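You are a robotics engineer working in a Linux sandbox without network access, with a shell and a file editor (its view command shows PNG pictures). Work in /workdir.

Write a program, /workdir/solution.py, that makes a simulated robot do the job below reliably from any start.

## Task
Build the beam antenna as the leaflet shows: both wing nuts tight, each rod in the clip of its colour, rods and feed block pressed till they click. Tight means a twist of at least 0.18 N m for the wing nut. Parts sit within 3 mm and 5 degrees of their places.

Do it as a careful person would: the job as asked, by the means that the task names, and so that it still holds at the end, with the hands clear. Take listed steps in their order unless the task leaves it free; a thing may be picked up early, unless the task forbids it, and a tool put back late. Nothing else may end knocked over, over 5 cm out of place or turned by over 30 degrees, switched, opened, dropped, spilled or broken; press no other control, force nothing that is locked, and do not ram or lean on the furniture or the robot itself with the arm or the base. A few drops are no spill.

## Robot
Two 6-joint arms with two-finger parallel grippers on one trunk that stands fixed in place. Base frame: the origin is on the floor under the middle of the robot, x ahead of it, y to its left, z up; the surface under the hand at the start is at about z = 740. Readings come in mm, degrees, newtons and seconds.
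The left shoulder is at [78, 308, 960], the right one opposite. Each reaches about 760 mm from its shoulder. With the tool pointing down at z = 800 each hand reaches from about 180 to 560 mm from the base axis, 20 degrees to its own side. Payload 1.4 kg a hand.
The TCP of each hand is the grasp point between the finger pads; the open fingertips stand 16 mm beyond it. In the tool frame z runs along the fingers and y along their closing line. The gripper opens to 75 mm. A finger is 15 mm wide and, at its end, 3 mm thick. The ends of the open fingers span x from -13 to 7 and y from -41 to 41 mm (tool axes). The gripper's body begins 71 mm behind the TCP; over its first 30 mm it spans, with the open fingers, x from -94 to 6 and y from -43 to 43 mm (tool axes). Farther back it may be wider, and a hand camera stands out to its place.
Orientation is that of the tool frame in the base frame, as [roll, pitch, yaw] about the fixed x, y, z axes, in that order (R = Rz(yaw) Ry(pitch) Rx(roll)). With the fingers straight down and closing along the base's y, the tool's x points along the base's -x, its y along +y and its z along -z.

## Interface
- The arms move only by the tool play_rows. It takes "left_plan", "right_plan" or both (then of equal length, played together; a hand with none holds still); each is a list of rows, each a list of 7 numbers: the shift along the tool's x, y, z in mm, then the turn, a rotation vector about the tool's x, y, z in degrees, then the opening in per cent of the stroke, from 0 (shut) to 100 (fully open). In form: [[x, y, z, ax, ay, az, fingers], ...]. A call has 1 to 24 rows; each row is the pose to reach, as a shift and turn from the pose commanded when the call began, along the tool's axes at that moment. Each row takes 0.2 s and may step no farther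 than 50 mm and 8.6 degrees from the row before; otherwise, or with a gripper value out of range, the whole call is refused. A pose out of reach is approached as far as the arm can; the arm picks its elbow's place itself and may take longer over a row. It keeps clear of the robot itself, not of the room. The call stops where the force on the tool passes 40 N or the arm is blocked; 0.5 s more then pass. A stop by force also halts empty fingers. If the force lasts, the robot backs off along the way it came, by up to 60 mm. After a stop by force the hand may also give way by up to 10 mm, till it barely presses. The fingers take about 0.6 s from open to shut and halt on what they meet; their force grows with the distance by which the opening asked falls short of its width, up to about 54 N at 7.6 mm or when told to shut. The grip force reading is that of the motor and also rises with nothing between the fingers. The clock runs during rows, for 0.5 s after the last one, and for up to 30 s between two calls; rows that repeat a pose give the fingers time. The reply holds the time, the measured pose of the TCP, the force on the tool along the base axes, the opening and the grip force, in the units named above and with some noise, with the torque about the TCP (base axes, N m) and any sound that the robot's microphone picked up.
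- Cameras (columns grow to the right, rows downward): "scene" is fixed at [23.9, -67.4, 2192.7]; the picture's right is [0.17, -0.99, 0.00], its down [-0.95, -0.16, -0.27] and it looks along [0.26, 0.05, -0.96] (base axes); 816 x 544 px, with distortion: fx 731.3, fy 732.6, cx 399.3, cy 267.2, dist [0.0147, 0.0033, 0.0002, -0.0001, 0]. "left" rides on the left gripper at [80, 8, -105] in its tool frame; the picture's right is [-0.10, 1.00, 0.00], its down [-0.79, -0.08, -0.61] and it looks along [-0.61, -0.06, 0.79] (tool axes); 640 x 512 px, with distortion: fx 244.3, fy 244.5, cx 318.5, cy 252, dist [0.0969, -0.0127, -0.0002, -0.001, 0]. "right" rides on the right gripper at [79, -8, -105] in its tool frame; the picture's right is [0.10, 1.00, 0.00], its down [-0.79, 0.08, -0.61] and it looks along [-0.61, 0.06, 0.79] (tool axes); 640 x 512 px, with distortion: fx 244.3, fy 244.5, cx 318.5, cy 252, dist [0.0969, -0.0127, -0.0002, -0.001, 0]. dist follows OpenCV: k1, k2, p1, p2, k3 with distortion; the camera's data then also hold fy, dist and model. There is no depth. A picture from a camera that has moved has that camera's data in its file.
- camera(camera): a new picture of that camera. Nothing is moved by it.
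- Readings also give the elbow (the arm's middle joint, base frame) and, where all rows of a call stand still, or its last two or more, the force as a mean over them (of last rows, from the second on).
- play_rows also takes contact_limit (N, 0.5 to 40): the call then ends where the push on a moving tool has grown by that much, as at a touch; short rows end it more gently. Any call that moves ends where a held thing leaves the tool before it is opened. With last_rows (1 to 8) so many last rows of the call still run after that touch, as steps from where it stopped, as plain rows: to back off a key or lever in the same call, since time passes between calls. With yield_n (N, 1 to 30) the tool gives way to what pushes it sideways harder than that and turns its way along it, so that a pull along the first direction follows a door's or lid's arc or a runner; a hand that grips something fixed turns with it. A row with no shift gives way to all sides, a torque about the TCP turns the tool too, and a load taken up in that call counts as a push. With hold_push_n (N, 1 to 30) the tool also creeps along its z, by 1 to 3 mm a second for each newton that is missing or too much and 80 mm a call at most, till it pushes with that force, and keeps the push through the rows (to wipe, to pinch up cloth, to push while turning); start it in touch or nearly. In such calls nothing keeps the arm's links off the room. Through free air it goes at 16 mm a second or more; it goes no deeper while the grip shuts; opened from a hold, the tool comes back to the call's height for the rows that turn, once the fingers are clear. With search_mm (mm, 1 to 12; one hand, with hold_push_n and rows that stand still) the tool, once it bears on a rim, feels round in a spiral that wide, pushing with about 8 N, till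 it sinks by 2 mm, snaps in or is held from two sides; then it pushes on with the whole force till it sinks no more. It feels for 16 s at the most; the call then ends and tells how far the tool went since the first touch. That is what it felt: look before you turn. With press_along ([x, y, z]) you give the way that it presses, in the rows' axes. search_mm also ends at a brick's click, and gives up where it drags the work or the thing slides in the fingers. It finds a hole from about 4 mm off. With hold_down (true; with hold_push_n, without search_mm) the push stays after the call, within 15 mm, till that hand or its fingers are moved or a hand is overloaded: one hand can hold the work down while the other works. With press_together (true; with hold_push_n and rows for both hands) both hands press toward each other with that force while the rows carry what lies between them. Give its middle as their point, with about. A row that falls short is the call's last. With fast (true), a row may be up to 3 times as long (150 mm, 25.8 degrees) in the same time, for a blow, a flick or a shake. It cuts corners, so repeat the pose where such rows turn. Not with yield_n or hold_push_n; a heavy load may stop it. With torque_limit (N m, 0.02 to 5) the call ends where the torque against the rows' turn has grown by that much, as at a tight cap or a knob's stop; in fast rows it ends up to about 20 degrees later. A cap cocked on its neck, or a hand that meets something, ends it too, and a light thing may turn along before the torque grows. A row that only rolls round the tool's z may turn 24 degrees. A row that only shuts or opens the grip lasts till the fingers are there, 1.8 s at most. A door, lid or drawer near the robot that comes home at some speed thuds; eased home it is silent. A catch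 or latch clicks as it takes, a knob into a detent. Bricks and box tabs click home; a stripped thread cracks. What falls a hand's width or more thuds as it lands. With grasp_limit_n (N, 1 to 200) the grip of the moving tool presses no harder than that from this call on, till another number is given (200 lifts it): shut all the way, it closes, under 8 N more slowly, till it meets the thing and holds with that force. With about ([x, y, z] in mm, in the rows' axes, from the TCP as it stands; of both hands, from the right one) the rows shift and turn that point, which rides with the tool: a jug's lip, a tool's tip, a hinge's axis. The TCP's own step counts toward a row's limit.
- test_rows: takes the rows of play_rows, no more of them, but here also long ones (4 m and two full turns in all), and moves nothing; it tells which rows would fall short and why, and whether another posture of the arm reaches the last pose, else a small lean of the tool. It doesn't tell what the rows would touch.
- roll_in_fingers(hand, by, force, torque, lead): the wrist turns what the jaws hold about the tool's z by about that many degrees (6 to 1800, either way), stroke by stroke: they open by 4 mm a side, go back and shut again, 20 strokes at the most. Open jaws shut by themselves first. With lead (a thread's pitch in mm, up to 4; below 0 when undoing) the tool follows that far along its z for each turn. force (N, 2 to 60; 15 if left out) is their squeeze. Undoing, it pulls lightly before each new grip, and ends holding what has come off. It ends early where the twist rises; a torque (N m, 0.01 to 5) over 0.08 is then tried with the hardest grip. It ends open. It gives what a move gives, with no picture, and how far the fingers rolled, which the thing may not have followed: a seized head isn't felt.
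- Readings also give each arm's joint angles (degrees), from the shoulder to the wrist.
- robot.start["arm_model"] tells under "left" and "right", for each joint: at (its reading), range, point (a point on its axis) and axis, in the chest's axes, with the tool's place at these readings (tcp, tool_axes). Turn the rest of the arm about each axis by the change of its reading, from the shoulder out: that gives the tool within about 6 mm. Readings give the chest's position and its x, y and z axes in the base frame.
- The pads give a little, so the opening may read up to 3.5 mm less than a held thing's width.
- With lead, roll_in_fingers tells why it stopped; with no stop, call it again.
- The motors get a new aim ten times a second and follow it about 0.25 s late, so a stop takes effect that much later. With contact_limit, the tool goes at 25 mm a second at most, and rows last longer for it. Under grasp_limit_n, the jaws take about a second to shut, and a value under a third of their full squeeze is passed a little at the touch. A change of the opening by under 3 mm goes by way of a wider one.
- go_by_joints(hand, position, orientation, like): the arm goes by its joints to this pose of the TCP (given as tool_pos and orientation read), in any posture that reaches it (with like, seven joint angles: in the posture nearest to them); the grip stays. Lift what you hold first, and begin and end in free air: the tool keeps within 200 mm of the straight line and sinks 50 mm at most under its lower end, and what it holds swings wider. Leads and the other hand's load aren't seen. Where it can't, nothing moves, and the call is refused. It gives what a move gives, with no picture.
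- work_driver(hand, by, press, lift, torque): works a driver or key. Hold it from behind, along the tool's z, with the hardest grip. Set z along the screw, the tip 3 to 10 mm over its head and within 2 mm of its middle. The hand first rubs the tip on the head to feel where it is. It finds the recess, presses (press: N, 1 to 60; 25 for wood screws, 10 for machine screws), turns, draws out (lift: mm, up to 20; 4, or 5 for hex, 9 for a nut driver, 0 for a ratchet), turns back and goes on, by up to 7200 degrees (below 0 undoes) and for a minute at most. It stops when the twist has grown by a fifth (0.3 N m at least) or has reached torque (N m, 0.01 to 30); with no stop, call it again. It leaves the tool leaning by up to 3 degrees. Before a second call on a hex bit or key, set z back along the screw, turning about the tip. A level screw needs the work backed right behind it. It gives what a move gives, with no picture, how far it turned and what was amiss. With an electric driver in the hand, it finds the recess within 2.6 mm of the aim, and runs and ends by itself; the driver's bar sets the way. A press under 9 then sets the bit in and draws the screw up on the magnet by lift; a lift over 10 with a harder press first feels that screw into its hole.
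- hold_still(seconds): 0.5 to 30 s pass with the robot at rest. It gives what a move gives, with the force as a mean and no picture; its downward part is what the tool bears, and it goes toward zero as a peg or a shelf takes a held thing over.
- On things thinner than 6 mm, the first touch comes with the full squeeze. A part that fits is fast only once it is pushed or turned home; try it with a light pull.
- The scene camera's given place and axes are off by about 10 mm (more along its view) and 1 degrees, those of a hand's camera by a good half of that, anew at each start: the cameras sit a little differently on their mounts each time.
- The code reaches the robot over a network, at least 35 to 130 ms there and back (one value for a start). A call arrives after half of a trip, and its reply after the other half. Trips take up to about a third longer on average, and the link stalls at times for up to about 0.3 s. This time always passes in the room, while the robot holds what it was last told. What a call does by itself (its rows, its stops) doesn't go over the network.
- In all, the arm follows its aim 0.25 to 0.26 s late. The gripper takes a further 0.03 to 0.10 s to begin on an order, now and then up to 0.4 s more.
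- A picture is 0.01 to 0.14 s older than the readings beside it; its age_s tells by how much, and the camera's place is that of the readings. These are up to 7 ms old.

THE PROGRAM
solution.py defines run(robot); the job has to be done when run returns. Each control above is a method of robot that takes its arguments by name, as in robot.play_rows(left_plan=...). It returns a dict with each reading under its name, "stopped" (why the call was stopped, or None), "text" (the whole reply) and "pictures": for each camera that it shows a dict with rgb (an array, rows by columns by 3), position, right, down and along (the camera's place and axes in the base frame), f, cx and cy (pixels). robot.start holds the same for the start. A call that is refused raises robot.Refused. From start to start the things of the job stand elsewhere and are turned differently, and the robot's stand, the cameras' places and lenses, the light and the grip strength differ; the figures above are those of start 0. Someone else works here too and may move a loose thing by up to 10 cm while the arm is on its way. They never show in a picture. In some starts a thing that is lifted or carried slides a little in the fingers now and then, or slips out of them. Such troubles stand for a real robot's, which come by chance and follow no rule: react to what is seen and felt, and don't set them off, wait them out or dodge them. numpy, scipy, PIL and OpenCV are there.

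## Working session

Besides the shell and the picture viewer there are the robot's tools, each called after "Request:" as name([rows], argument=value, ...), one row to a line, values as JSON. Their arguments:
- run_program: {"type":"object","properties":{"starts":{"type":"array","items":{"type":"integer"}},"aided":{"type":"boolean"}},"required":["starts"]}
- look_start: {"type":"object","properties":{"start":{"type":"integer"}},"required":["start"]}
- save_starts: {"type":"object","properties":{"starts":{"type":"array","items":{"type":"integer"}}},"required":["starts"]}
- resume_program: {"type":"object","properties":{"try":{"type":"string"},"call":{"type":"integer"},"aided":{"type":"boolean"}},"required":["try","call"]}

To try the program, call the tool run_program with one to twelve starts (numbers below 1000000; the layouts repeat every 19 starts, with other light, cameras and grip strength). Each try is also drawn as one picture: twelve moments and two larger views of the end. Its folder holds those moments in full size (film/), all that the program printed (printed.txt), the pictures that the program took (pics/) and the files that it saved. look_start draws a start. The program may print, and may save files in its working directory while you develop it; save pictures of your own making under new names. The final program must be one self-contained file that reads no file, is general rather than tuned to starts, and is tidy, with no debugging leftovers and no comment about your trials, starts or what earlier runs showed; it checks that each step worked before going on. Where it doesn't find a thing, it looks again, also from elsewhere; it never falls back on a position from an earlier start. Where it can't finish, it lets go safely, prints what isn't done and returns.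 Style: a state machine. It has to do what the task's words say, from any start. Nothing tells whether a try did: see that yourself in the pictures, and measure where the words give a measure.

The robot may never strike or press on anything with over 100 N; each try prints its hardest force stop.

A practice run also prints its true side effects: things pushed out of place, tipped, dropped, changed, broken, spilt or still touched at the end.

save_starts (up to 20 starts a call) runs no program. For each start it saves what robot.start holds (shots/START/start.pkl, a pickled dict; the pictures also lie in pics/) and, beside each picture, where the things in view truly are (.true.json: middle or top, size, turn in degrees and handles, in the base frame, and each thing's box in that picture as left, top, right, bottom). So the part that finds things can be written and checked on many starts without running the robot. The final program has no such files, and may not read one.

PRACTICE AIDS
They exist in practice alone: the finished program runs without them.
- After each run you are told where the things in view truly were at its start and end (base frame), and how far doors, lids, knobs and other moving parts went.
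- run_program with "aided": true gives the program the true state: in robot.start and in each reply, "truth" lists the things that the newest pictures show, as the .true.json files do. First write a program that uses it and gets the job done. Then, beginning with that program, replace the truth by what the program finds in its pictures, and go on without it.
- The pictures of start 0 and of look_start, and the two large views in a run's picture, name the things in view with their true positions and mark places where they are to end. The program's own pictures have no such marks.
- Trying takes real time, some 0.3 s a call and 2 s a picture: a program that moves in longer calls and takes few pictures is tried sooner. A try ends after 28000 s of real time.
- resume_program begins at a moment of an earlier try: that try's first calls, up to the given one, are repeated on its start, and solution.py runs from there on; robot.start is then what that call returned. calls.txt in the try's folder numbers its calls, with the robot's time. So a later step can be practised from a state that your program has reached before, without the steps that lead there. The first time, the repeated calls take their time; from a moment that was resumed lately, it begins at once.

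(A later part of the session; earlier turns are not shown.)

```bash
cd /workdir; cat src/f_parts.py
```

```text
# ---------------------------------------------------------------------------- finding the parts

AREA = np.array([[-235.0, -490], [225, 490]])


def kind_of(name):
    return "rod" if name in CLIPS else name.split()[0]


def leaning(down):
    """The pose in which this direction of a part points down."""
    down = unit(np.array(down, float))
    return inverse(frame(Y if abs(down[0]) > 0.9 else X, -down))


RESTS = {"rod": [leaning(down) for down in (-Z, X, Z)],
         "feed": [leaning(down) for down in (-Z, X, Y, (0.55, 0, 0.83))],
         "nut": [leaning(down) for down in (-Z, Y, (0, 0.92, 0.39), (0.77, 0, -0.64), Z)],
         "bracket": [leaning(down) for down in (-Z, (0.22, 0, 0.97), Y)]}
HUB = np.array(list(itertools.product((-8, 8), (-12, -9, 9, 12), (11, 16, 21))), float)
HUES = {"brown": 196, "red": 220, "orange": 173, "yellow": 142, "green": 78, "blue": -11, "feed": 281}
RARITY = {"rod": (0, 0.01, 0.03), "feed": (0, 0.02, 0.05), "nut": (0, 0.02, 0.08), "bracket": (0, 0.1, 0.05)}
CORES = {"rod": 15.8 * Z, "feed": 15 * Z, "nut": 8 * Z, "bracket": 4 * Z}


@dataclasses.dataclass
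class Sighting:
    """A part that was recognised, how well it matched, and by how much it beat other ways of lying."""
    name: str
    pose: np.ndarray
    score: float
    margin: float = 0.0

    @property
    def sure(self):
        return self.score > 0.58 and self.margin > 0.08


def mark_odd(view, bench):
    """Notes how unlike the bare mat or table each pixel is, from 1 to 255, or 0 where that cannot be told."""
    red, green, blue = np.log(cv2.GaussianBlur(view.rgb.astype(np.float32), (0, 0), 1) + 10).transpose(2, 0, 1)
    light, hue = (red + green + blue) / 3, np.dstack([blue - red, 2 * green - red - blue])
    high, wide = light.shape
    grid = np.stack(np.meshgrid(np.arange(0, wide, 8) + 3.5, np.arange(0, high, 8) + 3.5), -1)
    spots = [cv2.resize(view.on_level(grid, z).reshape(*grid.shape[:2], 3).astype(np.float32), (wide, high))[..., :2]
             for z in (MAT, TABLE)]
    top, foot = (np.maximum(MAT_LOW - spot, spot - MAT_HIGH).max(2) for spot in spots)
    view.blind = view.blind | view.covered([(bench.assembly, bench.boom)], 2)
    free = ~(view.blind | view.covered([(BOARD, np.eye(4))], 2) | (grown(top < 0, 2) & grown(top > 0, 2)))
    free &= ((top < 0) | ~grown(foot < 0, 2)) & (spots[1][..., 0] > AREA[0, 0])
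    slope = cv2.erode(cv2.dilate(np.hypot(*np.gradient(light)), np.ones((5, 5))), np.ones((7, 7)))
    view.odd, view.white = np.zeros(light.shape, np.uint8), None
    for zone, sample, tolerance in ((top < 0, top < -3, (0.1, 0.1, 0.05)), (top > 0, (top > 3) & (foot < 35), (0.25, 0.2, 0.1))):
        lights, hues = light[sample & free][::5], hue[sample & free][::5]
        if len(lights) < 60:
            continue
        usual = np.linalg.norm(hues - np.median(hues, axis=0), axis=1)
        usual = usual <= max(3 * tolerance[0], np.median(usual))
        if view.white is not None:
            usual &= hues[:, 0] < max(view.white[1] - 0.28, np.median(hues[usual, 0]))
            tolerance = np.multiply(tolerance, np.clip((view.white[1] - np.median(hues[:, 0])) / 0.75, 0.5, 1))
        rows = np.c_[lights, hues][usual][np.argsort(lights[usual])]
        curve = np.array([np.median(group, axis=0) for group in np.array_split(rows, 8)])
        view.white = curve[5] if view.white is None else view.white
        off = sum(((hue[..., k] - np.interp(light, curve[:, 0], curve[:, k + 1])) / tolerance[k]) ** 2 for k in (0, 1))
        plain = (zone & free & (off < 0.5)).astype(np.float32)
        level = (cv2.blur(plain * light, (41, 41)) + 0.01 * curve[4, 0]) / (cv2.blur(plain, (41, 41)) + 0.01)
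        off += np.maximum((light - level) / 0.22, (level - light) / 0.7) ** 2 + (slope / tolerance[2]) ** 2
        off = off ** 2
        view.odd[zone & free] = (1 + 254 * off / (1 + off))[zone & free]


def filled(views, points):
    """How surely these points lie in something, by all pictures that show them, and the weight of those pictures."""
    total, weights = np.zeros(points.shape[:-1], np.float32), np.zeros(points.shape[:-1], np.float32)
    for view in views:
        u, v = np.moveaxis(np.rint(view.pixels(points)).astype(int), -1, 0)
        high, wide = view.odd.shape
        odd = view.odd[v.clip(0, high - 1), u.clip(0, wide - 1)] * ((u >= 0) & (u < wide) & (v >= 0) & (v < high))
        weight = (odd > 0) * (250 ** 2 / ((points - view.pose[:3, 3]) ** 2).sum(-1)) ** 2
        total, weights = total + weight * np.log(0.15 + odd / 300), weights + weight
    return (np.exp((total - 0.06) / (weights + 0.06)) - 0.15) / 0.85, weights


def likely_spots(views, area):
    """Where small things stand out from the ground, the clearest first."""
    grid = np.stack(np.meshgrid(*(np.arange(low, high, 3.0) for low, high in area.T), [0], indexing="ij"), -1)[:, :, 0]
    grid[..., 2] = ground(grid)
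    inside = np.mean([filled(views, grid + height * Z)[0] for height in (4, 10, 16)], axis=0).astype(np.float32)
    core, body, around = (cv2.GaussianBlur(inside, (0, 0), width) for width in (1.2, 3.5, 13))
    score = (core + body) / 2
    peaks = (score == cv2.dilate(score, np.ones((9, 9), np.uint8))) & (core > 0.3) & (score > 1.1 * around + 0.1)
    peaks &= (headroom(grid + 12 * Z) > -12) & (abs(grid[..., :2]) > (14, 245)).any(-1)
    return grid[peaks][np.argsort((1.5 * around - score)[peaks])]


def model(kind):
    return SHAPES["blue" if kind == "rod" else kind]


def laid(kind, pose):
    """This pose raised or lowered till the part touches the ground."""
    points = carry(pose, model(kind).cloud)
    return shift(0, 0, (ground(points, -3) - points[:, 2]).max()) @ pose


@functools.lru_cache(maxsize=None)
def templates(kind):
    """For each way that a part may lie: its poses, and for each pose points inside it and a halo round it."""
    shape, core = model(kind), CORES[kind]
    inside = np.vstack([corners.mean(0) + 0.85 * (shape.cloud[shape.within(k)] - corners.mean(0))
                        for k, corners in enumerate(shape.corners)])
    cell = 3 if kind == "nut" else 7
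    inside = thinned(inside - core + cell / 2, cell) + core - cell / 2
    if kind == "rod":
        inside = np.vstack([inside[abs(inside[:, 1]) < 14], core + np.outer(np.r_[-65:-17:3, 20:66:3], Y)])
    ring = 6.5 * np.array([[np.cos(t), np.sin(t), 0] for t in np.arange(8) * np.pi / 4])
    groups = []
    for rest in RESTS[kind]:
        leans = {"rod": [a * cross(rest[:3, 1], Z) for a in (-19, -10, 10, 19)],
                 "bracket": [22 * X, -22 * X, 14 * Y, -14 * Y]}.get(kind)
        for choices in filter(None, ([0 * X], leans)):
            group = []
            for lean in choices:
                lying = turn(lean) @ rest @ shift(-core)
                halo = (carry(lying, thinned(shape.cloud, 4))[:, None] + ring).reshape(-1, 3)
                halo = halo[cKDTree(carry(lying, shape.cloud)[:, :2]).query(halo[:, :2])[0] > 4.2]
                halo = halo[np.linspace(0, len(halo) - 1, len(inside)).astype(int)]
                points = np.vstack([carry(lying, inside), halo, carry(lying, shape.hull)]).astype(np.float32)
                turns = [turn(yaw * Z) for yaw in range(0, 360, 5 if kind == "rod" else 10)]
                group += [(T @ lying, carry(T, points).astype(np.float32)) for T in turns]
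            groups.append([choices is not leans, *(np.array(column) for column in zip(*group))])
    return len(inside), groups


def guesses(views, spot, kinds, count):
    """For each kind of part and way of lying, so many poses near this spot that best fit what stands out."""
    reach = 95 if "rod" in kinds else 70
    ticks = [np.arange(-reach, reach + 1, 2.5)] * 2 + [np.arange(0, 66, 2.5)]
    corner = np.array([spot[0] - reach, spot[1] - reach, TABLE])
    space = filled(views, np.stack(np.meshgrid(*ticks, indexing="ij"), -1) + [spot[0], spot[1], TABLE])[0]
    strides = np.array(space.strides) // space.itemsize
    for kind in kinds:
        half, groups = templates(kind)
        sides = range(-10, 11, 2) if kind == "bracket" else range(-4, 5)
        steps = np.array(list(itertools.product(sides, sides, [0])))
        for flat, poses, points in groups:
            hull = points[:, 2 * half:] + spot * [1, 1, 0]
            middle = np.c_[np.tile(spot[:2], (len(poses), 1)), (ground(hull, -3) - hull[..., 2]).max(1)]
            cells = np.rint((points[:, :2 * half] + middle[:, None] - corner) / 2.5).astype(np.int32) @ strides
            weights = np.repeat([1, -1], half).astype(np.float32) / half
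            scores = np.array([space.take(cells + step @ strides, mode="clip") @ weights for step in steps])
            scores -= (0.004 if kind == "bracket" else 0.015) * np.linalg.norm(steps, axis=1)[:, None]
            for _ in range(count * (2 if kind == "feed" else 1)):
                step, k = np.unravel_index(scores.argmax(), scores.shape)
                if scores.max() > 0.25 / count:
                    yield kind, flat, laid(kind, shift(middle[k] + 2.5 * steps[step]) @ poses[k])
                alike = np.einsum("nij,ij->nj", poses[:, :3, :3], poses[k, :3, :3])
                alike = (abs(alike[:, :2]) > 0.95).all(1) & (alike[:, 2] > 0.95)
                scores[np.ix_(np.linalg.norm(steps - steps[step], axis=1) < (4 if kind == "rod" else 99), alike)] = 0


def other_ways(kind, pose):
    """The poses in which a part would look much the same as in this one."""
    core, length = carry(pose, CORES[kind]), Y if kind in ("rod", "feed") else X
    for rest, half in itertools.product(RESTS[kind], (0, 180)):
        yaw = heading(pose[:3, :3] @ length) - heading(rest[:3, :3] @ length) + half
        if half == 0 or abs(rest[2, 2]) < 0.99:
            yield kind, True, laid(kind, shift(core) @ turn(yaw * Z) @ rest @ shift(-CORES[kind]))


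def best_views(views, spot, most=4):
    probes = spot + np.array(list(itertools.product((-18, -6, 6, 18), (-18, -6, 6, 18), [12])))
    weights = np.array([filled([view], probes)[1].mean() for view in views])
    return [views[k] for k in np.argsort(-weights)[:most] if weights[k] > 0.08 * weights.max()]


def colour_at(views, points):
    """The lightness and the hue that these points show, against those of a grey as light as the mat."""
    rows = [np.zeros((0, 4))]
    for view in views:
        pixels = view.pixels(points)
        if view.white is not None and (seen := view.shows(pixels)).any():
            red, green, blue = np.log(view.sample(view.tones, pixels[seen]).reshape(-1, 3) + 10).T
            tint = np.c_[(red + green + blue) / 3, blue - red, 2 * green - red - blue] - view.white
            rows.append(np.c_[tint, np.maximum(red, blue)])
    rows = np.vstack(rows)
    if not len(rows):
        return np.zeros(3)
    unbleached = rows[rows[:, 3] <= max(np.log(245), np.percentile(rows[:, 3], 25))]
    return np.median(unbleached[:, :3], axis=0) + [0, 0.15, 0.04]


def colour_misfit(colour, name):
    """How badly a colour suits a part; up to 1 is usual."""
    light, strength = colour[0], norm(colour[1:])
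    if name in HUES:
        return abs(wrap(heading(colour[1:]) - HUES[name])) / 11 + max(0, 0.42 - strength) / 0.08
    return strength / 0.22 + {"black": max(0, light + 1), "white": max(0, -0.8 - light)}.get(name, 0) / 0.15


def ends_swapped(views, pose):
    """Whether the white rod's purple socket shows where this pose has its plug, or white where it has the socket."""
    rim = np.array([(x, y, 0) for x in (-6, 6) for y in range(-6, 7, 3)], float)
    wrong = []
    for view, (points, purple) in itertools.product(views, ((rim + 31.8 * Z, True), (rim * [0.8, 0.8, 1], False))):
        points = points[~SHAPES["white"].hides(carry(inverse(pose), view.pose[:3, 3]), points)]
        if len(points) > 4 and (colour := colour_at([view], carry(pose, points))).any():
            wrong.append((colour[2] < -0.25) != purple)
    return np.mean(wrong) if wrong else 0.5


def recognise(views, spot, names, things, obstacles, thorough=False):
    """Which of these parts lies at a spot, and how. None if nothing fits."""
    def tried(kind, flat, pose):
        doubt = [3, 3, 0.6, 1, 1, 5] if flat else [3, 3, 2, 6, 6, 5]
        pose = fit(model(kind), pose, views, doubt, (10, 3), things, most=110)[0]
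        inside = carry(pose, thinned(model(kind).cloud, 5))
        colour = colour_at(views, carry(pose, HUB) if kind in ("rod", "feed") else inside)
        misfit, name = min((colour_misfit(colour, name), name) for name in names if kind_of(name) == kind)
        pose, found, _ = fit(shape_of(name), pose, views, [1, 1, 1, 4, 4, 3], (3, 2), things, most=110)
        touch = min(pose[2, 3] - laid(kind, pose)[2, 3], obstacles.tree.query(inside, distance_upper_bound=20)[0].min())
        empty = 0.55 - filled(views, inside)[0].mean()
        buried = np.any([shape.contains(carry(inverse(place), inside)) for shape, place in things], axis=0).mean()
        hidden = 1 - max(exposure(model(kind), pose, view.pose[:3, 3], things) for view in views)
        flaws = np.maximum([abs(touch) - 1.5, misfit - 1.3, empty, buried - 0.04, hidden - 0.4], 0) @ [0.03, 0.15, 0.6, 1, 0.7]
        flaws += RARITY[kind][np.searchsorted((40, 135), angle(pose[:3, 2], Z))]
        if name == "white":
            flaws += 0.1 * ends_swapped(views, pose)
        return Sighting(name.split()[0], pose, found - flaws)

    colour = colour_at(views, spot + np.array(list(itertools.product((-4, 0, 4), (-4, 0, 4), (10, 16)))))
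    kinds = {kind_of(name) for name in names}
    if norm(colour[1:]) > 0.85:
        kinds &= {"rod", "feed"}
    if colour_misfit(colour, "feed") > 3.5:
        kinds -= {"feed"}
    held = [("rod", True, shift(*place, MAT + 3.8)) for place in HOLDERS if norm(spot[:2] - place) < 30]
    starts = [*guesses(views, spot, sorted(kinds), 2 if thorough else 1), *(held if "rod" in kinds else ())]
    results = sorted((tried(*start) for start in starts), key=lambda r: -r.score)
    if not results or results[0].score < 0.25:
        return None
    random, best = np.random.default_rng(0), results[0]
    for _ in range(3 if thorough else 1):
        close = sorted((r for r in results if r.score > best.score - 0.08), key=lambda r: r.score)
        for kind, result in {kind_of(r.name): r for r in close}.items():
            results += [tried(*start) for start in other_ways(kind, result.pose)]
        for step in random.standard_normal((10 * thorough, 6)) * [6, 6, 0, 10, 10, 4]:
            near = sorted(results, key=lambda r: -r.score)[random.choice([0, 0, 0, 1, 2]) % len(results)]
            kind, core = kind_of(near.name), shift(CORES[kind_of(near.name)])
            results.append(tried(kind, False, laid(kind, nudge(near.pose @ core, step) @ inverse(core))))
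        best = max(results, key=lambda r: r.score)
    best.margin = best.score - max([0.3] + [r.score for r in results if kind_of(r.name) != kind_of(best.name)
                                           or angle(r.pose[:3, 2], best.pose[:3, 2]) > 35])
    return best


def find_parts(views, names, bench, area=AREA):
    """Looks for these parts in the pictures.

    Gives the best sighting of each that was seen, and the spots where something else or nothing certain lies.
    """
    things = [item for item in bench.things() if not any(item[1] is bench.loose.get(name) for name in names)]
    obstacles = Obstacles([carry(pose, shape.cloud) for shape, pose in things])
    for view in views:
        if view.odd is None:
            mark_odd(view, bench)
    holders = [np.array([*place, MAT]) for place in HOLDERS if (area[0] < place).all() and (place < area[1]).all()]
    spots, sightings, doubtful, wanted = list(likely_spots(views, area)), [], [], list(names)
    spots[len(names):len(names)] = holders

    def explained(spot):
        whole = not any(spot is holder for holder in holders)
        return any(np.linalg.norm((carry(pose, shape.cloud if whole else [shape.middle]) - spot)[:, :2], axis=1).min() < 8
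                   for shape, pose in things[2:])

    for thorough, queue in ((False, spots), (True, doubtful)):
        for spot in list(queue[:len(wanted) + 4] if thorough else queue[:2 * len(names) + 20]):
            if not wanted or explained(spot):
                continue
            seen = recognise(best_views(views, spot), spot, wanted, things, obstacles, thorough)
            if seen and seen.sure:
                wanted.remove(next(name for name in wanted if name.split()[0] == seen.name))
                things.append((SHAPES[seen.name], seen.pose))
            elif not thorough and (seen or not any(spot is holder for holder in holders)):
                doubtful.append(spot)
            sightings += [seen] * bool(seen)
    found = {}
    for seen in sorted(sightings, key=lambda r: -r.score - r.sure):
        free = [name for name in names if name.split()[0] == seen.name and name not in found]
        core = carry(seen.pose, CORES[kind_of(seen.name)])
        if free and all(norm(core - carry(r.pose, CORES[kind_of(r.name)])) > 16 for r in found.values()):
            found[free[0]] = seen
    return found, [spot for spot in doubtful if not explained(spot)]
```

```bash
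cd /workdir; cat src/a_geometry.py src/b_shapes.py
```

```text
"""Builds the beam antenna of the leaflet with a two-armed robot.

Lengths are in mm and angles in degrees; a pose is a 4 x 4 matrix in the base frame.
"""
import collections
import copy
import dataclasses
import enum
import functools
import itertools

import cv2
import numpy as np
from scipy.spatial import ConvexHull, cKDTree
from scipy.spatial.transform import Rotation

cv2.setNumThreads(1)

# ---------------------------------------------------------------------------- poses

X, Y, Z = np.eye(3)
DOWN = np.diag([-1.0, 1, -1, 1])


def unit(v):
    return v / np.maximum(np.linalg.norm(v, axis=-1, keepdims=True), 1e-9)


def norm(v):
    return float(np.linalg.norm(v))


def cross(a, b):
    return a[..., [1, 2, 0]] * b[..., [2, 0, 1]] - a[..., [2, 0, 1]] * b[..., [1, 2, 0]]


def turn(vector, about=None):
    """The turn by a rotation vector, about the origin or a point."""
    T = np.eye(4)
    T[:3, :3] = cv2.Rodrigues(np.radians(np.array(vector, float)))[0]
    if about is not None:
        T[:3, 3] = about - T[:3, :3] @ about
    return T


def shift(*v):
    T = np.eye(4)
    T[:3, 3] = v if len(v) == 3 else v[0]
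    return T


def frame(x, z, origin=(0, 0, 0)):
    """The pose with this z axis and an x axis as near to x as it can be."""
    z = unit(np.array(z, float))
    y = unit(cross(z, np.array(x, float)))
    T = shift(origin)
    T[:3, :3] = np.column_stack([cross(y, z), y, z])
    return T


def inverse(T):
    out = np.eye(4)
    out[:3, :3] = T[:3, :3].T
    out[:3, 3] = -T[:3, :3].T @ T[:3, 3]
    return out


def carry(T, points):
    return np.asarray(points, float) @ T[:3, :3].T + T[:3, 3]


def rotvec(T):
    return np.degrees(Rotation.from_matrix(T[:3, :3]).as_rotvec())


def angle(a, b):
    return float(np.degrees(np.arccos(np.clip(unit(a) @ unit(b), -1, 1))))


def heading(v):
    return float(np.degrees(np.arctan2(v[1], v[0])))


def difference(A, B):
    """The shift and the turn (base axes) that take pose B to pose A."""
    return np.r_[A[:3, 3] - B[:3, 3], rotvec(A @ inverse(B))]


def nudge(T, step):
    """Pose T shifted and turned about its own origin: the reverse of difference."""
    return shift(step[:3]) @ turn(step[3:], T[:3, 3]) @ T


def blend(A, B, share):
    return nudge(A, share * difference(B, A))


def ease(share):
    share = np.clip(share, 0, 1)
    return share * share * (3 - 2 * share)
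# ---------------------------------------------------------------------------- shapes

SHARP, ROUND_LEFT, ROUND_RIGHT = range(3)


class Shape:
    """A rigid thing made of convex solids, with points sampled along its edges and over its surface."""

    def __init__(self, spacing=2.0):
        self.spacing = spacing
        self.rows, self.solids, self.corners, self.clouds = [], [], [], []

    def edge(self, a, b, n1, n2, radius=0.0, kind=SHARP, count=None):
        a, b = np.array(a, float), np.array(b, float)
        count = count or max(1, round(norm(b - a) / self.spacing))
        for share in (np.arange(count) + 0.5) / count:
            self.rows.append(np.r_[a + share * (b - a), unit(b - a), n1, n2, radius, kind])

    def solid(self, corners):
        corners = np.array(corners, float)
        planes = np.unique(ConvexHull(corners).equations.round(6), axis=0)
        self.solids.append(planes)
        self.corners.append(corners)
        if np.ptp(corners, axis=0).prod() < 1e6:
            ticks = [np.linspace(a, b, int((b - a) / 2.5) + 2) for a, b in zip(corners.min(0), corners.max(0))]
            grid = np.stack(np.meshgrid(*ticks), -1).reshape(-1, 3)
            heights = grid @ planes[:, :3].T + planes[:, 3]
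            height, nearest = heights.max(1), planes[heights.argmax(1), :3]
            self.clouds.append((grid - height[:, None] * nearest)[abs(height) < 1.1])

    def box(self, low, high, radius=0.0, edges=True, foot=True):
        span = np.array([low, high], float)
        inner = span + [[radius], [-radius]]
        for k in range(3 if edges else 0):
            i, j = (k + 1) % 3, (k + 2) % 3
            for si, sj in itertools.product((0, 1), repeat=2):
                ends = inner.copy()
                ends[:, i], ends[:, j] = inner[si, i], inner[sj, j]
                n1, n2 = np.eye(3)[i] * (2 * si - 1), np.eye(3)[j] * (2 * sj - 1)
                if foot or min(n1[2], n2[2]) >= 0:
                    self.edge(*ends, n1, n2, radius)
        self.solid(list(itertools.product(*((span + inner) / 2).T)))

    def socket(self, middle, outer, inner, low, high):
        """Four walls round an upright rectangular hole."""
        at = np.array([*middle, 0.0])
        for k, side in itertools.product((0, 1), (-1, 1)):
            out, along = np.eye(3)[k] * side, np.eye(3)[1 - k]
            for half, n in ((outer, out), (inner, -out)):
                mid = at + out * half[k] + Z * high
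                self.edge(mid - along * half[1 - k], mid + along * half[1 - k], n, Z)
            mid = at + out * outer[k] + Z * low
            self.edge(mid - along * outer[1 - k], mid + along * outer[1 - k], out, -Z)
            across = along * side * (1 - 2 * k)
            post = at + out * outer[k] + across * outer[1 - k]
            self.edge(post + Z * low, post + Z * high, out, across)
            self.solid([at + out * depth + along * outer[1 - k] * s + Z * z
                        for depth in (inner[k], outer[k]) for s in (-1, 1) for z in (low, high)])

    def circle(self, middle, axis, radius, hole=False):
        T = frame(X if abs(axis[0]) < 0.9 else Y, axis)
        count = max(10, round(2 * np.pi * radius / self.spacing))
        for t in np.arange(count) * 2 * np.pi / count:
            out = T[:3, :2] @ [np.cos(t), np.sin(t)]
            point, along = middle + radius * out, cross(axis, out)
            self.edge(point - along, point + along, -out if hole else out, axis, count=1)

    def cylinder(self, a, b, radius, rims=(True, True), count=None):
        a, b = np.array(a, float), np.array(b, float)
        axis = unit(b - a)
        for kind in (ROUND_LEFT, ROUND_RIGHT):
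            self.edge(a, b, axis, axis, radius, kind, count)
        for end, out, shown in zip((a, b), (-axis, axis), rims):
            if shown:
                self.circle(end, out, radius)
        T = frame(X if abs(axis[0]) < 0.9 else Y, axis)
        ring = [radius * T[:3, :2] @ [np.cos(t), np.sin(t)] for t in np.arange(8) * np.pi / 4]
        self.solid([end + r for end in (a, b) for r in ring])

    def plate(self, outline, half, shown):
        """A convex outline in the x-z plane, thick along y; shown lists the sides that are edges."""
        points = np.array([[x, 0, z] for x, z in outline], float)
        sides = [(points[i], points[(i + 1) % len(points)]) for i in range(len(points))]
        normals = [unit(cross(b - a, Y)) for a, b in sides]
        normals = [n * np.sign(n @ (a - points.mean(0))) for n, (a, _) in zip(normals, sides)]
        for i in shown:
            a, b = sides[i]
            for s in (-1, 1):
                self.edge(a + s * half * Y, b + s * half * Y, normals[i], s * Y)
            if (i + 1) % len(points) in shown:
                self.edge(b - half * Y, b + half * Y, normals[i], normals[(i + 1) % len(points)])
        self.solid([p + s * half * Y for p in points for s in (-1, 1)])

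    def add(self, other, pose):
        back = pose[:3, :3].T
        self.rows += list(np.c_[carry(pose, other.point), other.along @ back, other.n1 @ back, other.n2 @ back,
                                other.radius, other.kind])
        self.solids += [np.c_[p[:, :3] @ back, p[:, 3] - p[:, :3] @ back @ pose[:3, 3]] for p in other.solids]
        self.corners += [carry(pose, corners) for corners in other.corners]
        self.clouds.append(carry(pose, other.cloud))

    def done(self):
        rows = np.array(self.rows)
        self.point, self.along, self.n1, self.n2 = (rows[:, i:i + 3] for i in (0, 3, 6, 9))
        self.radius, self.kind = rows[:, 12], rows[:, 13]
        self.planes = np.vstack(self.solids)
        self.first = np.cumsum([0] + [len(s) for s in self.solids[:-1]])
        self.hull, self.cloud = np.vstack(self.corners), np.vstack([np.zeros((0, 3)), *self.clouds])
        self.middle = (self.hull.min(0) + self.hull.max(0)) / 2
        return self

    def within(self, k):
        """Which surface points belong to this one of the solids."""
        return (self.cloud @ self.solids[k][:, :3].T + self.solids[k][:, 3]).max(1) < 0.5

    def contains(self, points, depth=1.0):
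        """Which points lie well inside this shape."""
        heights = points @ self.planes[:, :3].T + self.planes[:, 3]
        return (np.maximum.reduceat(heights, self.first, axis=1) < -depth).any(1)

    def outline(self, eye):
        """Where the edge samples show from the eye, and which of them make an edge in its picture."""
        sight = self.point - eye
        front1, front2 = (sight * self.n1).sum(1) < 0, (sight * self.n2).sum(1) < 0
        aside, out = unit(cross(self.along, sight)), unit(self.n1 + self.n2)
        curved = self.kind >= ROUND_LEFT
        side = np.where(curved, np.where(self.kind == ROUND_LEFT, 1, -1), np.sign((aside * out).sum(1)))
        rim = curved | (front1 != front2)
        points = self.point + self.radius[:, None] * np.where(rim[:, None], aside * side[:, None], out)
        return points, rim | (front1 & (self.radius < 1))

    def hides(self, eye, points, depth=0.35):
        """Which points lie behind or inside this shape, seen from the eye."""
        normals = self.planes[:, :3].astype(np.float32)
        start = (normals @ eye + self.planes[:, 3] + depth).astype(np.float32)
        rate = (points - eye).astype(np.float32) @ normals.T
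        rate[np.abs(rate) < 1e-6] = 1e-6
        meet = -start / rate
        enter = np.maximum.reduceat(np.where(rate < 0, meet, 0), self.first, axis=1)
        leave = np.minimum.reduceat(np.where(rate > 0, meet, 1), self.first, axis=1)
        return (enter < leave).any(1)


def thinned(points, spacing):
    """The means of the points in each cell of a grid."""
    cells = np.unique(np.floor(points / spacing).astype(int), axis=0, return_inverse=True)[1].ravel()
    return np.column_stack([np.bincount(cells, column) for column in points.T]) / np.bincount(cells)[:, None]


def joined(items):
    """One shape made of several, each with its pose."""
    whole = Shape()
    for shape, pose in items:
        whole.add(shape, pose)
    return whole.done()
```

Request:
run_program(starts=[38,39,40,41,42,43], aided=true)

```text
start 38: the program ran to its end; ended at 1445 s after 718 calls; force stops 0; side effects: none; picture: runs/031_start38/film.png
truly, at the start (base frame, mm): mast bracket middle [349.0, -61.0, 758.0], turned 78.0 degrees; black antenna rod middle [350.0, 131.0, 768.0], turned 112.0 degrees; white antenna rod middle [565.0, -177.0, 768.0], turned 167.0 degrees; brown antenna rod middle [536.0, 197.0, 764.0], turned 5.0 degrees; red antenna rod middle [492.0, -386.0, 764.0], turned -18.0 degrees; orange antenna rod middle [305.0, 249.0, 764.0], turned 140.0 degrees; yellow antenna rod middle [593.0, -388.0, 764.0], turned 168.0 degrees; green antenna rod middle [547.0, 352.0, 764.0], turned -104.0 degrees; blue antenna rod middle [382.0, -430.0, 764.0], turned -177.0 degrees; purple feed block middle [369.0, -215.0, 767.0], turned 140.0 degrees; wing nut middle [532.0, 28.0, 762.0], turned 104.0 degrees; wing nut middle [389.0, -168.0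, 762.0], turned 59.0 degrees; antenna boom middle [460.0, -30.0, 782.0], turned -90.0 degrees; beam antenna work board middle [435.0, -30.0, 759.0], turned -90.0 degrees
truly, at the end (base frame, mm): mast bracket middle [459.0, 157.0, 792.0], turned 90.0 degrees; black antenna rod middle [459.0, 83.0, 799.0], turned 90.0 degrees; white antenna rod middle [459.0, 31.0, 803.0], turned 90.0 degrees; brown antenna rod middle [459.0, -11.0, 799.0], turned 90.0 degrees; red antenna rod middle [544.0, -222.0, 764.0], turned 176.0 degrees; orange antenna rod middle [556.0, -267.0, 764.0], turned -15.0 degrees; yellow antenna rod middle [593.0, -388.0, 764.0], turned 168.0 degrees; green antenna rod middle [547.0, 352.0, 764.0], turned -104.0 degrees; blue antenna rod middle [382.0, -430.0, 764.0], turned -177.0 degrees; purple feed block middle [459.0, 31.0, 828.0], turned 90.0 degrees; wing nut middle [459.0, 185.0, 806.0], turned -34.0 degrees; wing nut middle [459.0, 127.0, 806.0], turned -21.0 degrees; antenna boom middle [459.0, -33.0, 782.0], turned -90.0 degrees; beam antenna work board middle [435.0, -30.0, 759.0], turned -90.0 degrees; teal t-shirt middle [379.0, 585.0, 778.0], its own corners (two of the hem, then the upper outer ends) [[388.0, 707.0, 746.0], [369.0, 559.0, 745.0], [436.0, 579.0, 745.0], [403.0, 623.0, 750.0]], the middle of its top edge [405.0, 628.0, 770.0], 18% lying open; laundry basket middle [375.0, 590.0, 780.0], turned -90.0 degrees
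results = sorted((tried(*start) for start in starts), key=lambda r: -r.score)
                      ~~~~~^^^^^^^^
  File "/workdir/src/f_parts.py", line 227, in tried
    hidden = 1 - max(exposure(model(kind), pose, view.pose[:3, 3], things) for view in views)
                 ~~~^^^^^^^^^^^^^^^^^^^^^^^^^^^^^^^^^^^^^^^^^^^^^^^^^^^^^^^^^^^^^^^^^^^^^^^^^
ValueError: max() iterable argument is empty

cpu 319 MB 242 134:MISSED nut 2 183:MISSED nut 2 183:HELP nut 2 329:MISSED white 378:MISSED white 378:HELP white 503:MISSED brown 550:MISSED brown

start 39: the program ran to its end; ended at 1802 s after 998 calls; force stops 0; side effects: none; picture: runs/031_start39/film.png
truly, at the start (base frame, mm): mast bracket middle [425.0, 64.0, 758.0], turned -20.0 degrees; black antenna rod middle [500.0, 208.0, 768.0], turned 0.0 degrees; white antenna rod middle [421.0, -575.0, 757.0], turned 16.0 degrees; brown antenna rod middle [723.0, 187.0, 752.0], turned -15.0 degrees; red antenna rod middle [536.0, -489.0, 762.0], turned 22.0 degrees; orange antenna rod middle [395.0, 236.0, 764.0], turned -138.0 degrees; yellow antenna rod middle [495.0, -307.0, 764.0], turned 157.0 degrees; green antenna rod middle [570.0, 208.0, 768.0], turned 0.0 degrees; blue antenna rod middle [349.0, -503.0, 752.0], turned -170.0 degrees; purple feed block middle [665.0, -422.0, 767.0], turned -3.0 degrees; wing nut middle [345.0, 29.0, 750.0], turned -36.0 degrees; wing nut middle [405.0, -354.0, 762.0], turned -174.0 degrees; antenna boom middle [560.0, -130.0, 782.0], turned -90.0 degrees; beam antenna work board middle [535.0, -130.0, 759.0], turned -90.0 degrees
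truly, at the end (base frame, mm): mast bracket middle [559.0, 61.0, 792.0], turned 90.0 degrees; black antenna rod middle [559.0, -12.0, 799.0], turned -90.0 degrees; white antenna rod middle [559.0, -64.0, 803.0], turned -90.0 degrees; brown antenna rod middle [559.0, -106.0, 799.0], turned 90.0 degrees; red antenna rod middle [559.0, -150.0, 799.0], turned 90.0 degrees; orange antenna rod middle [559.0, -196.0, 799.0], turned 90.0 degrees; yellow antenna rod middle [559.0, -244.0, 799.0], turned 90.0 degrees; green antenna rod middle [559.0, -294.0, 799.0], turned -90.0 degrees; blue antenna rod middle [563.0, -343.0, 805.0], turned 98.0 degrees; purple feed block middle [559.0, -64.0, 828.0], turned -90.0 degrees; wing nut middle [559.0, 32.0, 806.0], turned 11.0 degrees; wing nut middle [560.0, 90.0, 806.0], turned 176.0 degrees; antenna boom middle [559.0, -128.0, 782.0], turned -90.0 degrees; beam antenna work board middle [535.0, -130.0, 759.0], turned -90.0 degrees; teal t-shirt middle [479.0, 485.0, 778.0], its own corners (two of the hem, then the upper outer ends) [[488.0, 607.0, 746.0], [469.0, 459.0, 745.0], [536.0, 479.0, 745.0], [503.0, 523.0, 750.0]], the middle of its top edge [505.0, 527.0, 770.0], 18% lying open; laundry basket middle [475.0, 490.0, 780.0], turned -90.0 degrees
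results = sorted((tried(*start) for start in starts), key=lambda r: -r.score)
                      ~~~~~^^^^^^^^
  File "/workdir/src/f_parts.py", line 227, in tried
    hidden = 1 - max(exposure(model(kind), pose, view.pose[:3, 3], things) for view in views)
                 ~~~^^^^^^^^^^^^^^^^^^^^^^^^^^^^^^^^^^^^^^^^^^^^^^^^^^^^^^^^^^^^^^^^^^^^^^^^^
ValueError: max() iterable argument is empty

cpu 310 MB 235 152:T the right arm stopped: stopped in row 1 (right han 195:T the right arm stopped: stopped in row 10 (right ha 214:T the right arm stopped: stopped in row 11 (right ha

start 40: the program ran to its end; ended at 3698 s after 1916 calls; force stops 0; side effects: shirt basket was pushed out of place; club pile was pushed out of place; picture: runs/031_start40/film.png
truly, at the start (base frame, mm): mast bracket middle [430.0, -113.0, 758.0], turned -107.0 degrees; black antenna rod middle [450.0, 158.0, 768.0], turned 0.0 degrees; white antenna rod middle [329.0, -516.0, 768.0], turned 14.0 degrees; brown antenna rod middle [545.0, 150.0, 764.0], turned -6.0 degrees; red antenna rod middle [449.0, -585.0, 764.0], turned 164.0 degrees; orange antenna rod middle [697.0, 145.0, 750.0], turned 133.0 degrees; yellow antenna rod middle [637.0, -187.0, 764.0], turned 179.0 degrees; green antenna rod middle [330.0, 185.0, 764.0], turned 153.0 degrees; blue antenna rod middle [393.0, -375.0, 764.0], turned -88.0 degrees; purple feed block middle [558.0, -491.0, 762.0], turned 133.0 degrees; wing nut middle [559.0, -173.0, 762.0], turned -52.0 degrees; wing nut middle [514.0, -461.0, 762.0], turned 36.0 degrees; antenna boom middle [510.0, -180.0, 782.0], turned -90.0 degrees; beam antenna work board middle [485.0, -180.0, 759.0], turned -90.0 degrees
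truly, at the end (base frame, mm): mast bracket middle [428.0, 95.0, 791.0], turned -89.0 degrees; black antenna rod middle [427.0, 22.0, 802.0], turned -90.0 degrees; white antenna rod middle [426.0, -30.0, 810.0], turned -90.0 degrees; brown antenna rod middle [427.0, -72.0, 807.0], turned 90.0 degrees; red antenna rod middle [427.0, -116.0, 810.0], turned -90.0 degrees; orange antenna rod middle [472.0, -7.0, 762.0], turned -75.0 degrees; yellow antenna rod middle [427.0, -210.0, 813.0], turned -90.0 degrees; green antenna rod middle [504.0, -351.0, 764.0], turned -90.0 degrees; blue antenna rod middle [314.0, -128.0, 762.0], turned -91.0 degrees; purple feed block middle [423.0, -28.0, 834.0], turned -90.0 degrees; wing nut middle [426.0, 66.0, 807.0], turned -128.0 degrees; wing nut middle [426.0, 124.0, 804.0], turned 66.0 degrees
Not done: green, blue. Last problem: the green could not be brought to its place.
cpu 1006 MB 286 88:MISSED bracket 138:MISSED bracket 138:HELP bracket 234:MISSED nut 2 280:MISSED nut 2 280:HELP nut 2 578:T the right arm stopped: stopped in row 1 (right han 754:MISSED green

start 41: the program ran to its end; ended at 253 s after 141 calls; force stops 0; side effects: none; picture: runs/031_start41/film.png
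truly, at the start (base frame, mm): mast bracket middle [382.0, -5.0, 758.0], turned 64.0 degrees; black antenna rod middle [400.0, 258.0, 768.0], turned 0.0 degrees; white antenna rod middle [627.0, -375.0, 756.0], turned 144.0 degrees; brown antenna rod middle [559.0, 118.0, 764.0], turned -172.0 degrees; red antenna rod middle [356.0, -522.0, 754.0], turned 13.0 degrees; orange antenna rod middle [334.0, 234.0, 765.0], turned 25.0 degrees; yellow antenna rod middle [303.0, -344.0, 764.0], turned -174.0 degrees; green antenna rod middle [518.0, 281.0, 764.0], turned -118.0 degrees; blue antenna rod middle [401.0, -284.0, 764.0], turned -4.0 degrees; purple feed block middle [359.0, -401.0, 767.0], turned -123.0 degrees; wing nut middle [233.0, -329.0, 750.0], turned -115.0 degrees; wing nut middle [401.0, 95.0, 762.0], turned -47.0 degrees; teal t-shirt middle [379.0, 535.0, 778.0], its own corners (two of the hem, then the upper outer ends) [[388.0, 657.0, 746.0], [369.0, 509.0, 745.0], [436.0, 529.0, 745.0], [403.0, 573.0, 750.0]], the middle of its top edge [405.0, 578.0, 770.0], 18% lying open; laundry basket middle [375.0, 540.0, 780.0], turned -90.0 degrees; antenna boom middle [460.0, -80.0, 782.0], turned -90.0 degrees; beam antenna work board middle [435.0, -80.0, 759.0], turned -90.0 degrees
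truly, at the end (base frame, mm): mast bracket middle [461.0, 111.0, 792.0], turned 90.0 degrees; black antenna rod middle [400.0, 258.0, 768.0], turned 0.0 degrees; white antenna rod middle [627.0, -375.0, 756.0], turned 144.0 degrees; brown antenna rod middle [559.0, 118.0, 764.0], turned -172.0 degrees; red antenna rod middle [356.0, -522.0, 754.0], turned 13.0 degrees; orange antenna rod middle [334.0, 234.0, 765.0], turned 25.0 degrees; yellow antenna rod middle [295.0, -254.0, 764.0], turned -174.0 degrees; green antenna rod middle [518.0, 281.0, 764.0], turned -118.0 degrees; blue antenna rod middle [401.0, -284.0, 764.0], turned -4.0 degrees; purple feed block middle [359.0, -401.0, 767.0], turned -123.0 degrees; wing nut middle [461.0, 140.0, 806.0], turned 130.0 degrees; wing nut middle [480.0, 54.0, 757.0], turned -97.0 degrees; laundry basket middle [375.0, 540.0, 780.0], turned -90.0 degrees; folded teal t-shirt middle [638.0, 469.0, 771.0], turned -89.0 degrees; folded teal t-shirt middle [635.0, 472.0, 750.0], turned -91.0 degrees
Not done: nut 2, black, white, feed, brown, red, orange, yellow, green, blue. Last problem: the nut 2 lies where no hand can get at it.
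cpu 55 MB 180

start 42: the program ran to its end; ended at 1448 s after 812 calls; force stops 0; side effects: none; picture: runs/031_start42/film.png
truly, at the start (base frame, mm): mast bracket middle [370.0, 168.0, 758.0], turned -128.0 degrees; black antenna rod middle [500.0, 308.0, 768.0], turned 0.0 degrees; white antenna rod middle [530.0, -361.0, 768.0], turned 134.0 degrees; brown antenna rod middle [627.0, 182.0, 764.0], turned -165.0 degrees; red antenna rod middle [376.0, -302.0, 764.0], turned -7.0 degrees; orange antenna rod middle [401.0, 295.0, 764.0], turned 24.0 degrees; yellow antenna rod middle [669.0, -395.0, 764.0], turned 146.0 degrees; green antenna rod middle [464.0, 116.0, 764.0], turned -169.0 degrees; blue antenna rod middle [467.0, -112.0, 764.0], turned 156.0 degrees; purple feed block middle [388.0, -408.0, 767.0], turned 100.0 degrees; wing nut middle [595.0, 13.0, 762.0], turned 115.0 degrees; wing nut middle [373.0, 11.0, 762.0], turned -115.0 degrees; teal t-shirt middle [479.0, 585.0, 778.0], its own corners (two of the hem, then the upper outer ends) [[488.0, 707.0, 746.0], [469.0, 559.0, 745.0], [536.0, 579.0, 745.0], [503.0, 623.0, 750.0]], the middle of its top edge [505.0, 627.0, 770.0], 18% lying open; laundry basket middle [475.0, 590.0, 780.0], turned -90.0 degrees; antenna boom middle [560.0, -30.0, 782.0], turned -90.0 degrees; beam antenna work board middle [535.0, -30.0, 759.0], turned -90.0 degrees
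truly, at the end (base frame, mm): mast bracket middle [558.0, 159.0, 792.0], turned -90.0 degrees; black antenna rod middle [558.0, 87.0, 799.0], turned -90.0 degrees; white antenna rod middle [558.0, 35.0, 803.0], turned 90.0 degrees; brown antenna rod middle [558.0, -7.0, 799.0], turned -90.0 degrees; red antenna rod middle [558.0, -51.0, 799.0], turned -90.0 degrees; orange antenna rod middle [558.0, -97.0, 799.0], turned -90.0 degrees; yellow antenna rod middle [558.0, -145.0, 799.0], turned 90.0 degrees; green antenna rod middle [559.0, -195.0, 799.0], turned -90.0 degrees; blue antenna rod middle [559.0, -247.0, 799.0], turned 90.0 degrees; purple feed block middle [558.0, 35.0, 828.0], turned 93.0 degrees; wing nut middle [558.0, 189.0, 806.0], turned 175.0 degrees; wing nut middle [558.0, 131.0, 806.0], turned -179.0 degrees; teal t-shirt middle [479.0, 585.0, 778.0], its own corners (two of the hem, then the upper outer ends) [[488.0, 707.0, 746.0], [469.0, 559.0, 745.0], [536.0, 579.0, 745.0], [503.0, 623.0, 750.0]], the middle of its top edge [505.0, 627.0, 770.0], 18% lying open; laundry basket middle [475.0, 590.0, 780.0], turned -90.0 degrees
The antenna is built.
cpu 258 MB 239 80:MISSED bracket 124:MISSED bracket 124:HELP bracket 344:MISSED white 386:MISSED white 386:HELP white

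start 43: the program ran to its end; ended at 1211 s after 695 calls; force stops 0; side effects: none; picture: runs/031_start43/film.png
truly, at the start (base frame, mm): mast bracket middle [305.0, 102.0, 758.0], turned 139.0 degrees; black antenna rod middle [580.0, 237.0, 764.0], turned -180.0 degrees; white antenna rod middle [356.0, -390.0, 768.0], turned -174.0 degrees; brown antenna rod middle [516.0, 320.0, 764.0], turned -4.0 degrees; red antenna rod middle [453.0, -386.0, 764.0], turned -8.0 degrees; orange antenna rod middle [347.0, 267.0, 764.0], turned -71.0 degrees; yellow antenna rod middle [613.0, -256.0, 762.0], turned 114.0 degrees; green antenna rod middle [470.0, 358.0, 768.0], turned 0.0 degrees; blue antenna rod middle [273.0, -219.0, 764.0], turned 174.0 degrees; purple feed block middle [244.0, -347.0, 755.0], turned 133.0 degrees; wing nut middle [524.0, -124.0, 762.0], turned 13.0 degrees; wing nut middle [403.0, 96.0, 762.0], turned 151.0 degrees; antenna boom middle [460.0, 20.0, 782.0], turned -90.0 degrees; teal t-shirt middle [379.0, 635.0, 778.0], its own corners (two of the hem, then the upper outer ends) [[388.0, 757.0, 746.0], [369.0, 609.0, 745.0], [436.0, 629.0, 745.0], [403.0, 673.0, 750.0]], the middle of its top edge [405.0, 678.0, 770.0], 18% lying open; beam antenna work board middle [435.0, 20.0, 759.0], turned -90.0 degrees; laundry basket middle [375.0, 640.0, 780.0], turned -90.0 degrees
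truly, at the end (base frame, mm): mast bracket middle [459.0, 209.0, 792.0], turned 90.0 degrees; black antenna rod middle [459.0, 137.0, 799.0], turned 90.0 degrees; white antenna rod middle [459.0, 85.0, 803.0], turned -90.0 degrees; brown antenna rod middle [460.0, 43.0, 799.0], turned 90.0 degrees; red antenna rod middle [460.0, -1.0, 799.0], turned 90.0 degrees; orange antenna rod middle [460.0, -47.0, 799.0], turned -90.0 degrees; yellow antenna rod middle [460.0, -95.0, 799.0], turned -90.0 degrees; green antenna rod middle [460.0, -145.0, 799.0], turned 90.0 degrees; blue antenna rod middle [460.0, -197.0, 799.0], turned -90.0 degrees; purple feed block middle [459.0, 85.0, 828.0], turned -91.0 degrees; wing nut middle [459.0, 239.0, 806.0], turned -34.0 degrees; wing nut middle [459.0, 181.0, 806.0], turned 146.0 degrees; teal t-shirt middle [379.0, 635.0, 778.0], its own corners (two of the hem, then the upper outer ends) [[388.0, 757.0, 746.0], [369.0, 609.0, 745.0], [436.0, 629.0, 745.0], [403.0, 673.0, 750.0]], the middle of its top edge [405.0, 678.0, 770.0], 18% lying open; laundry basket middle [375.0, 640.0, 780.0], turned -90.0 degrees; folded teal t-shirt middle [638.0, 569.0, 771.0], turned -89.0 degrees
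The antenna is built.
cpu 165 MB 211
```

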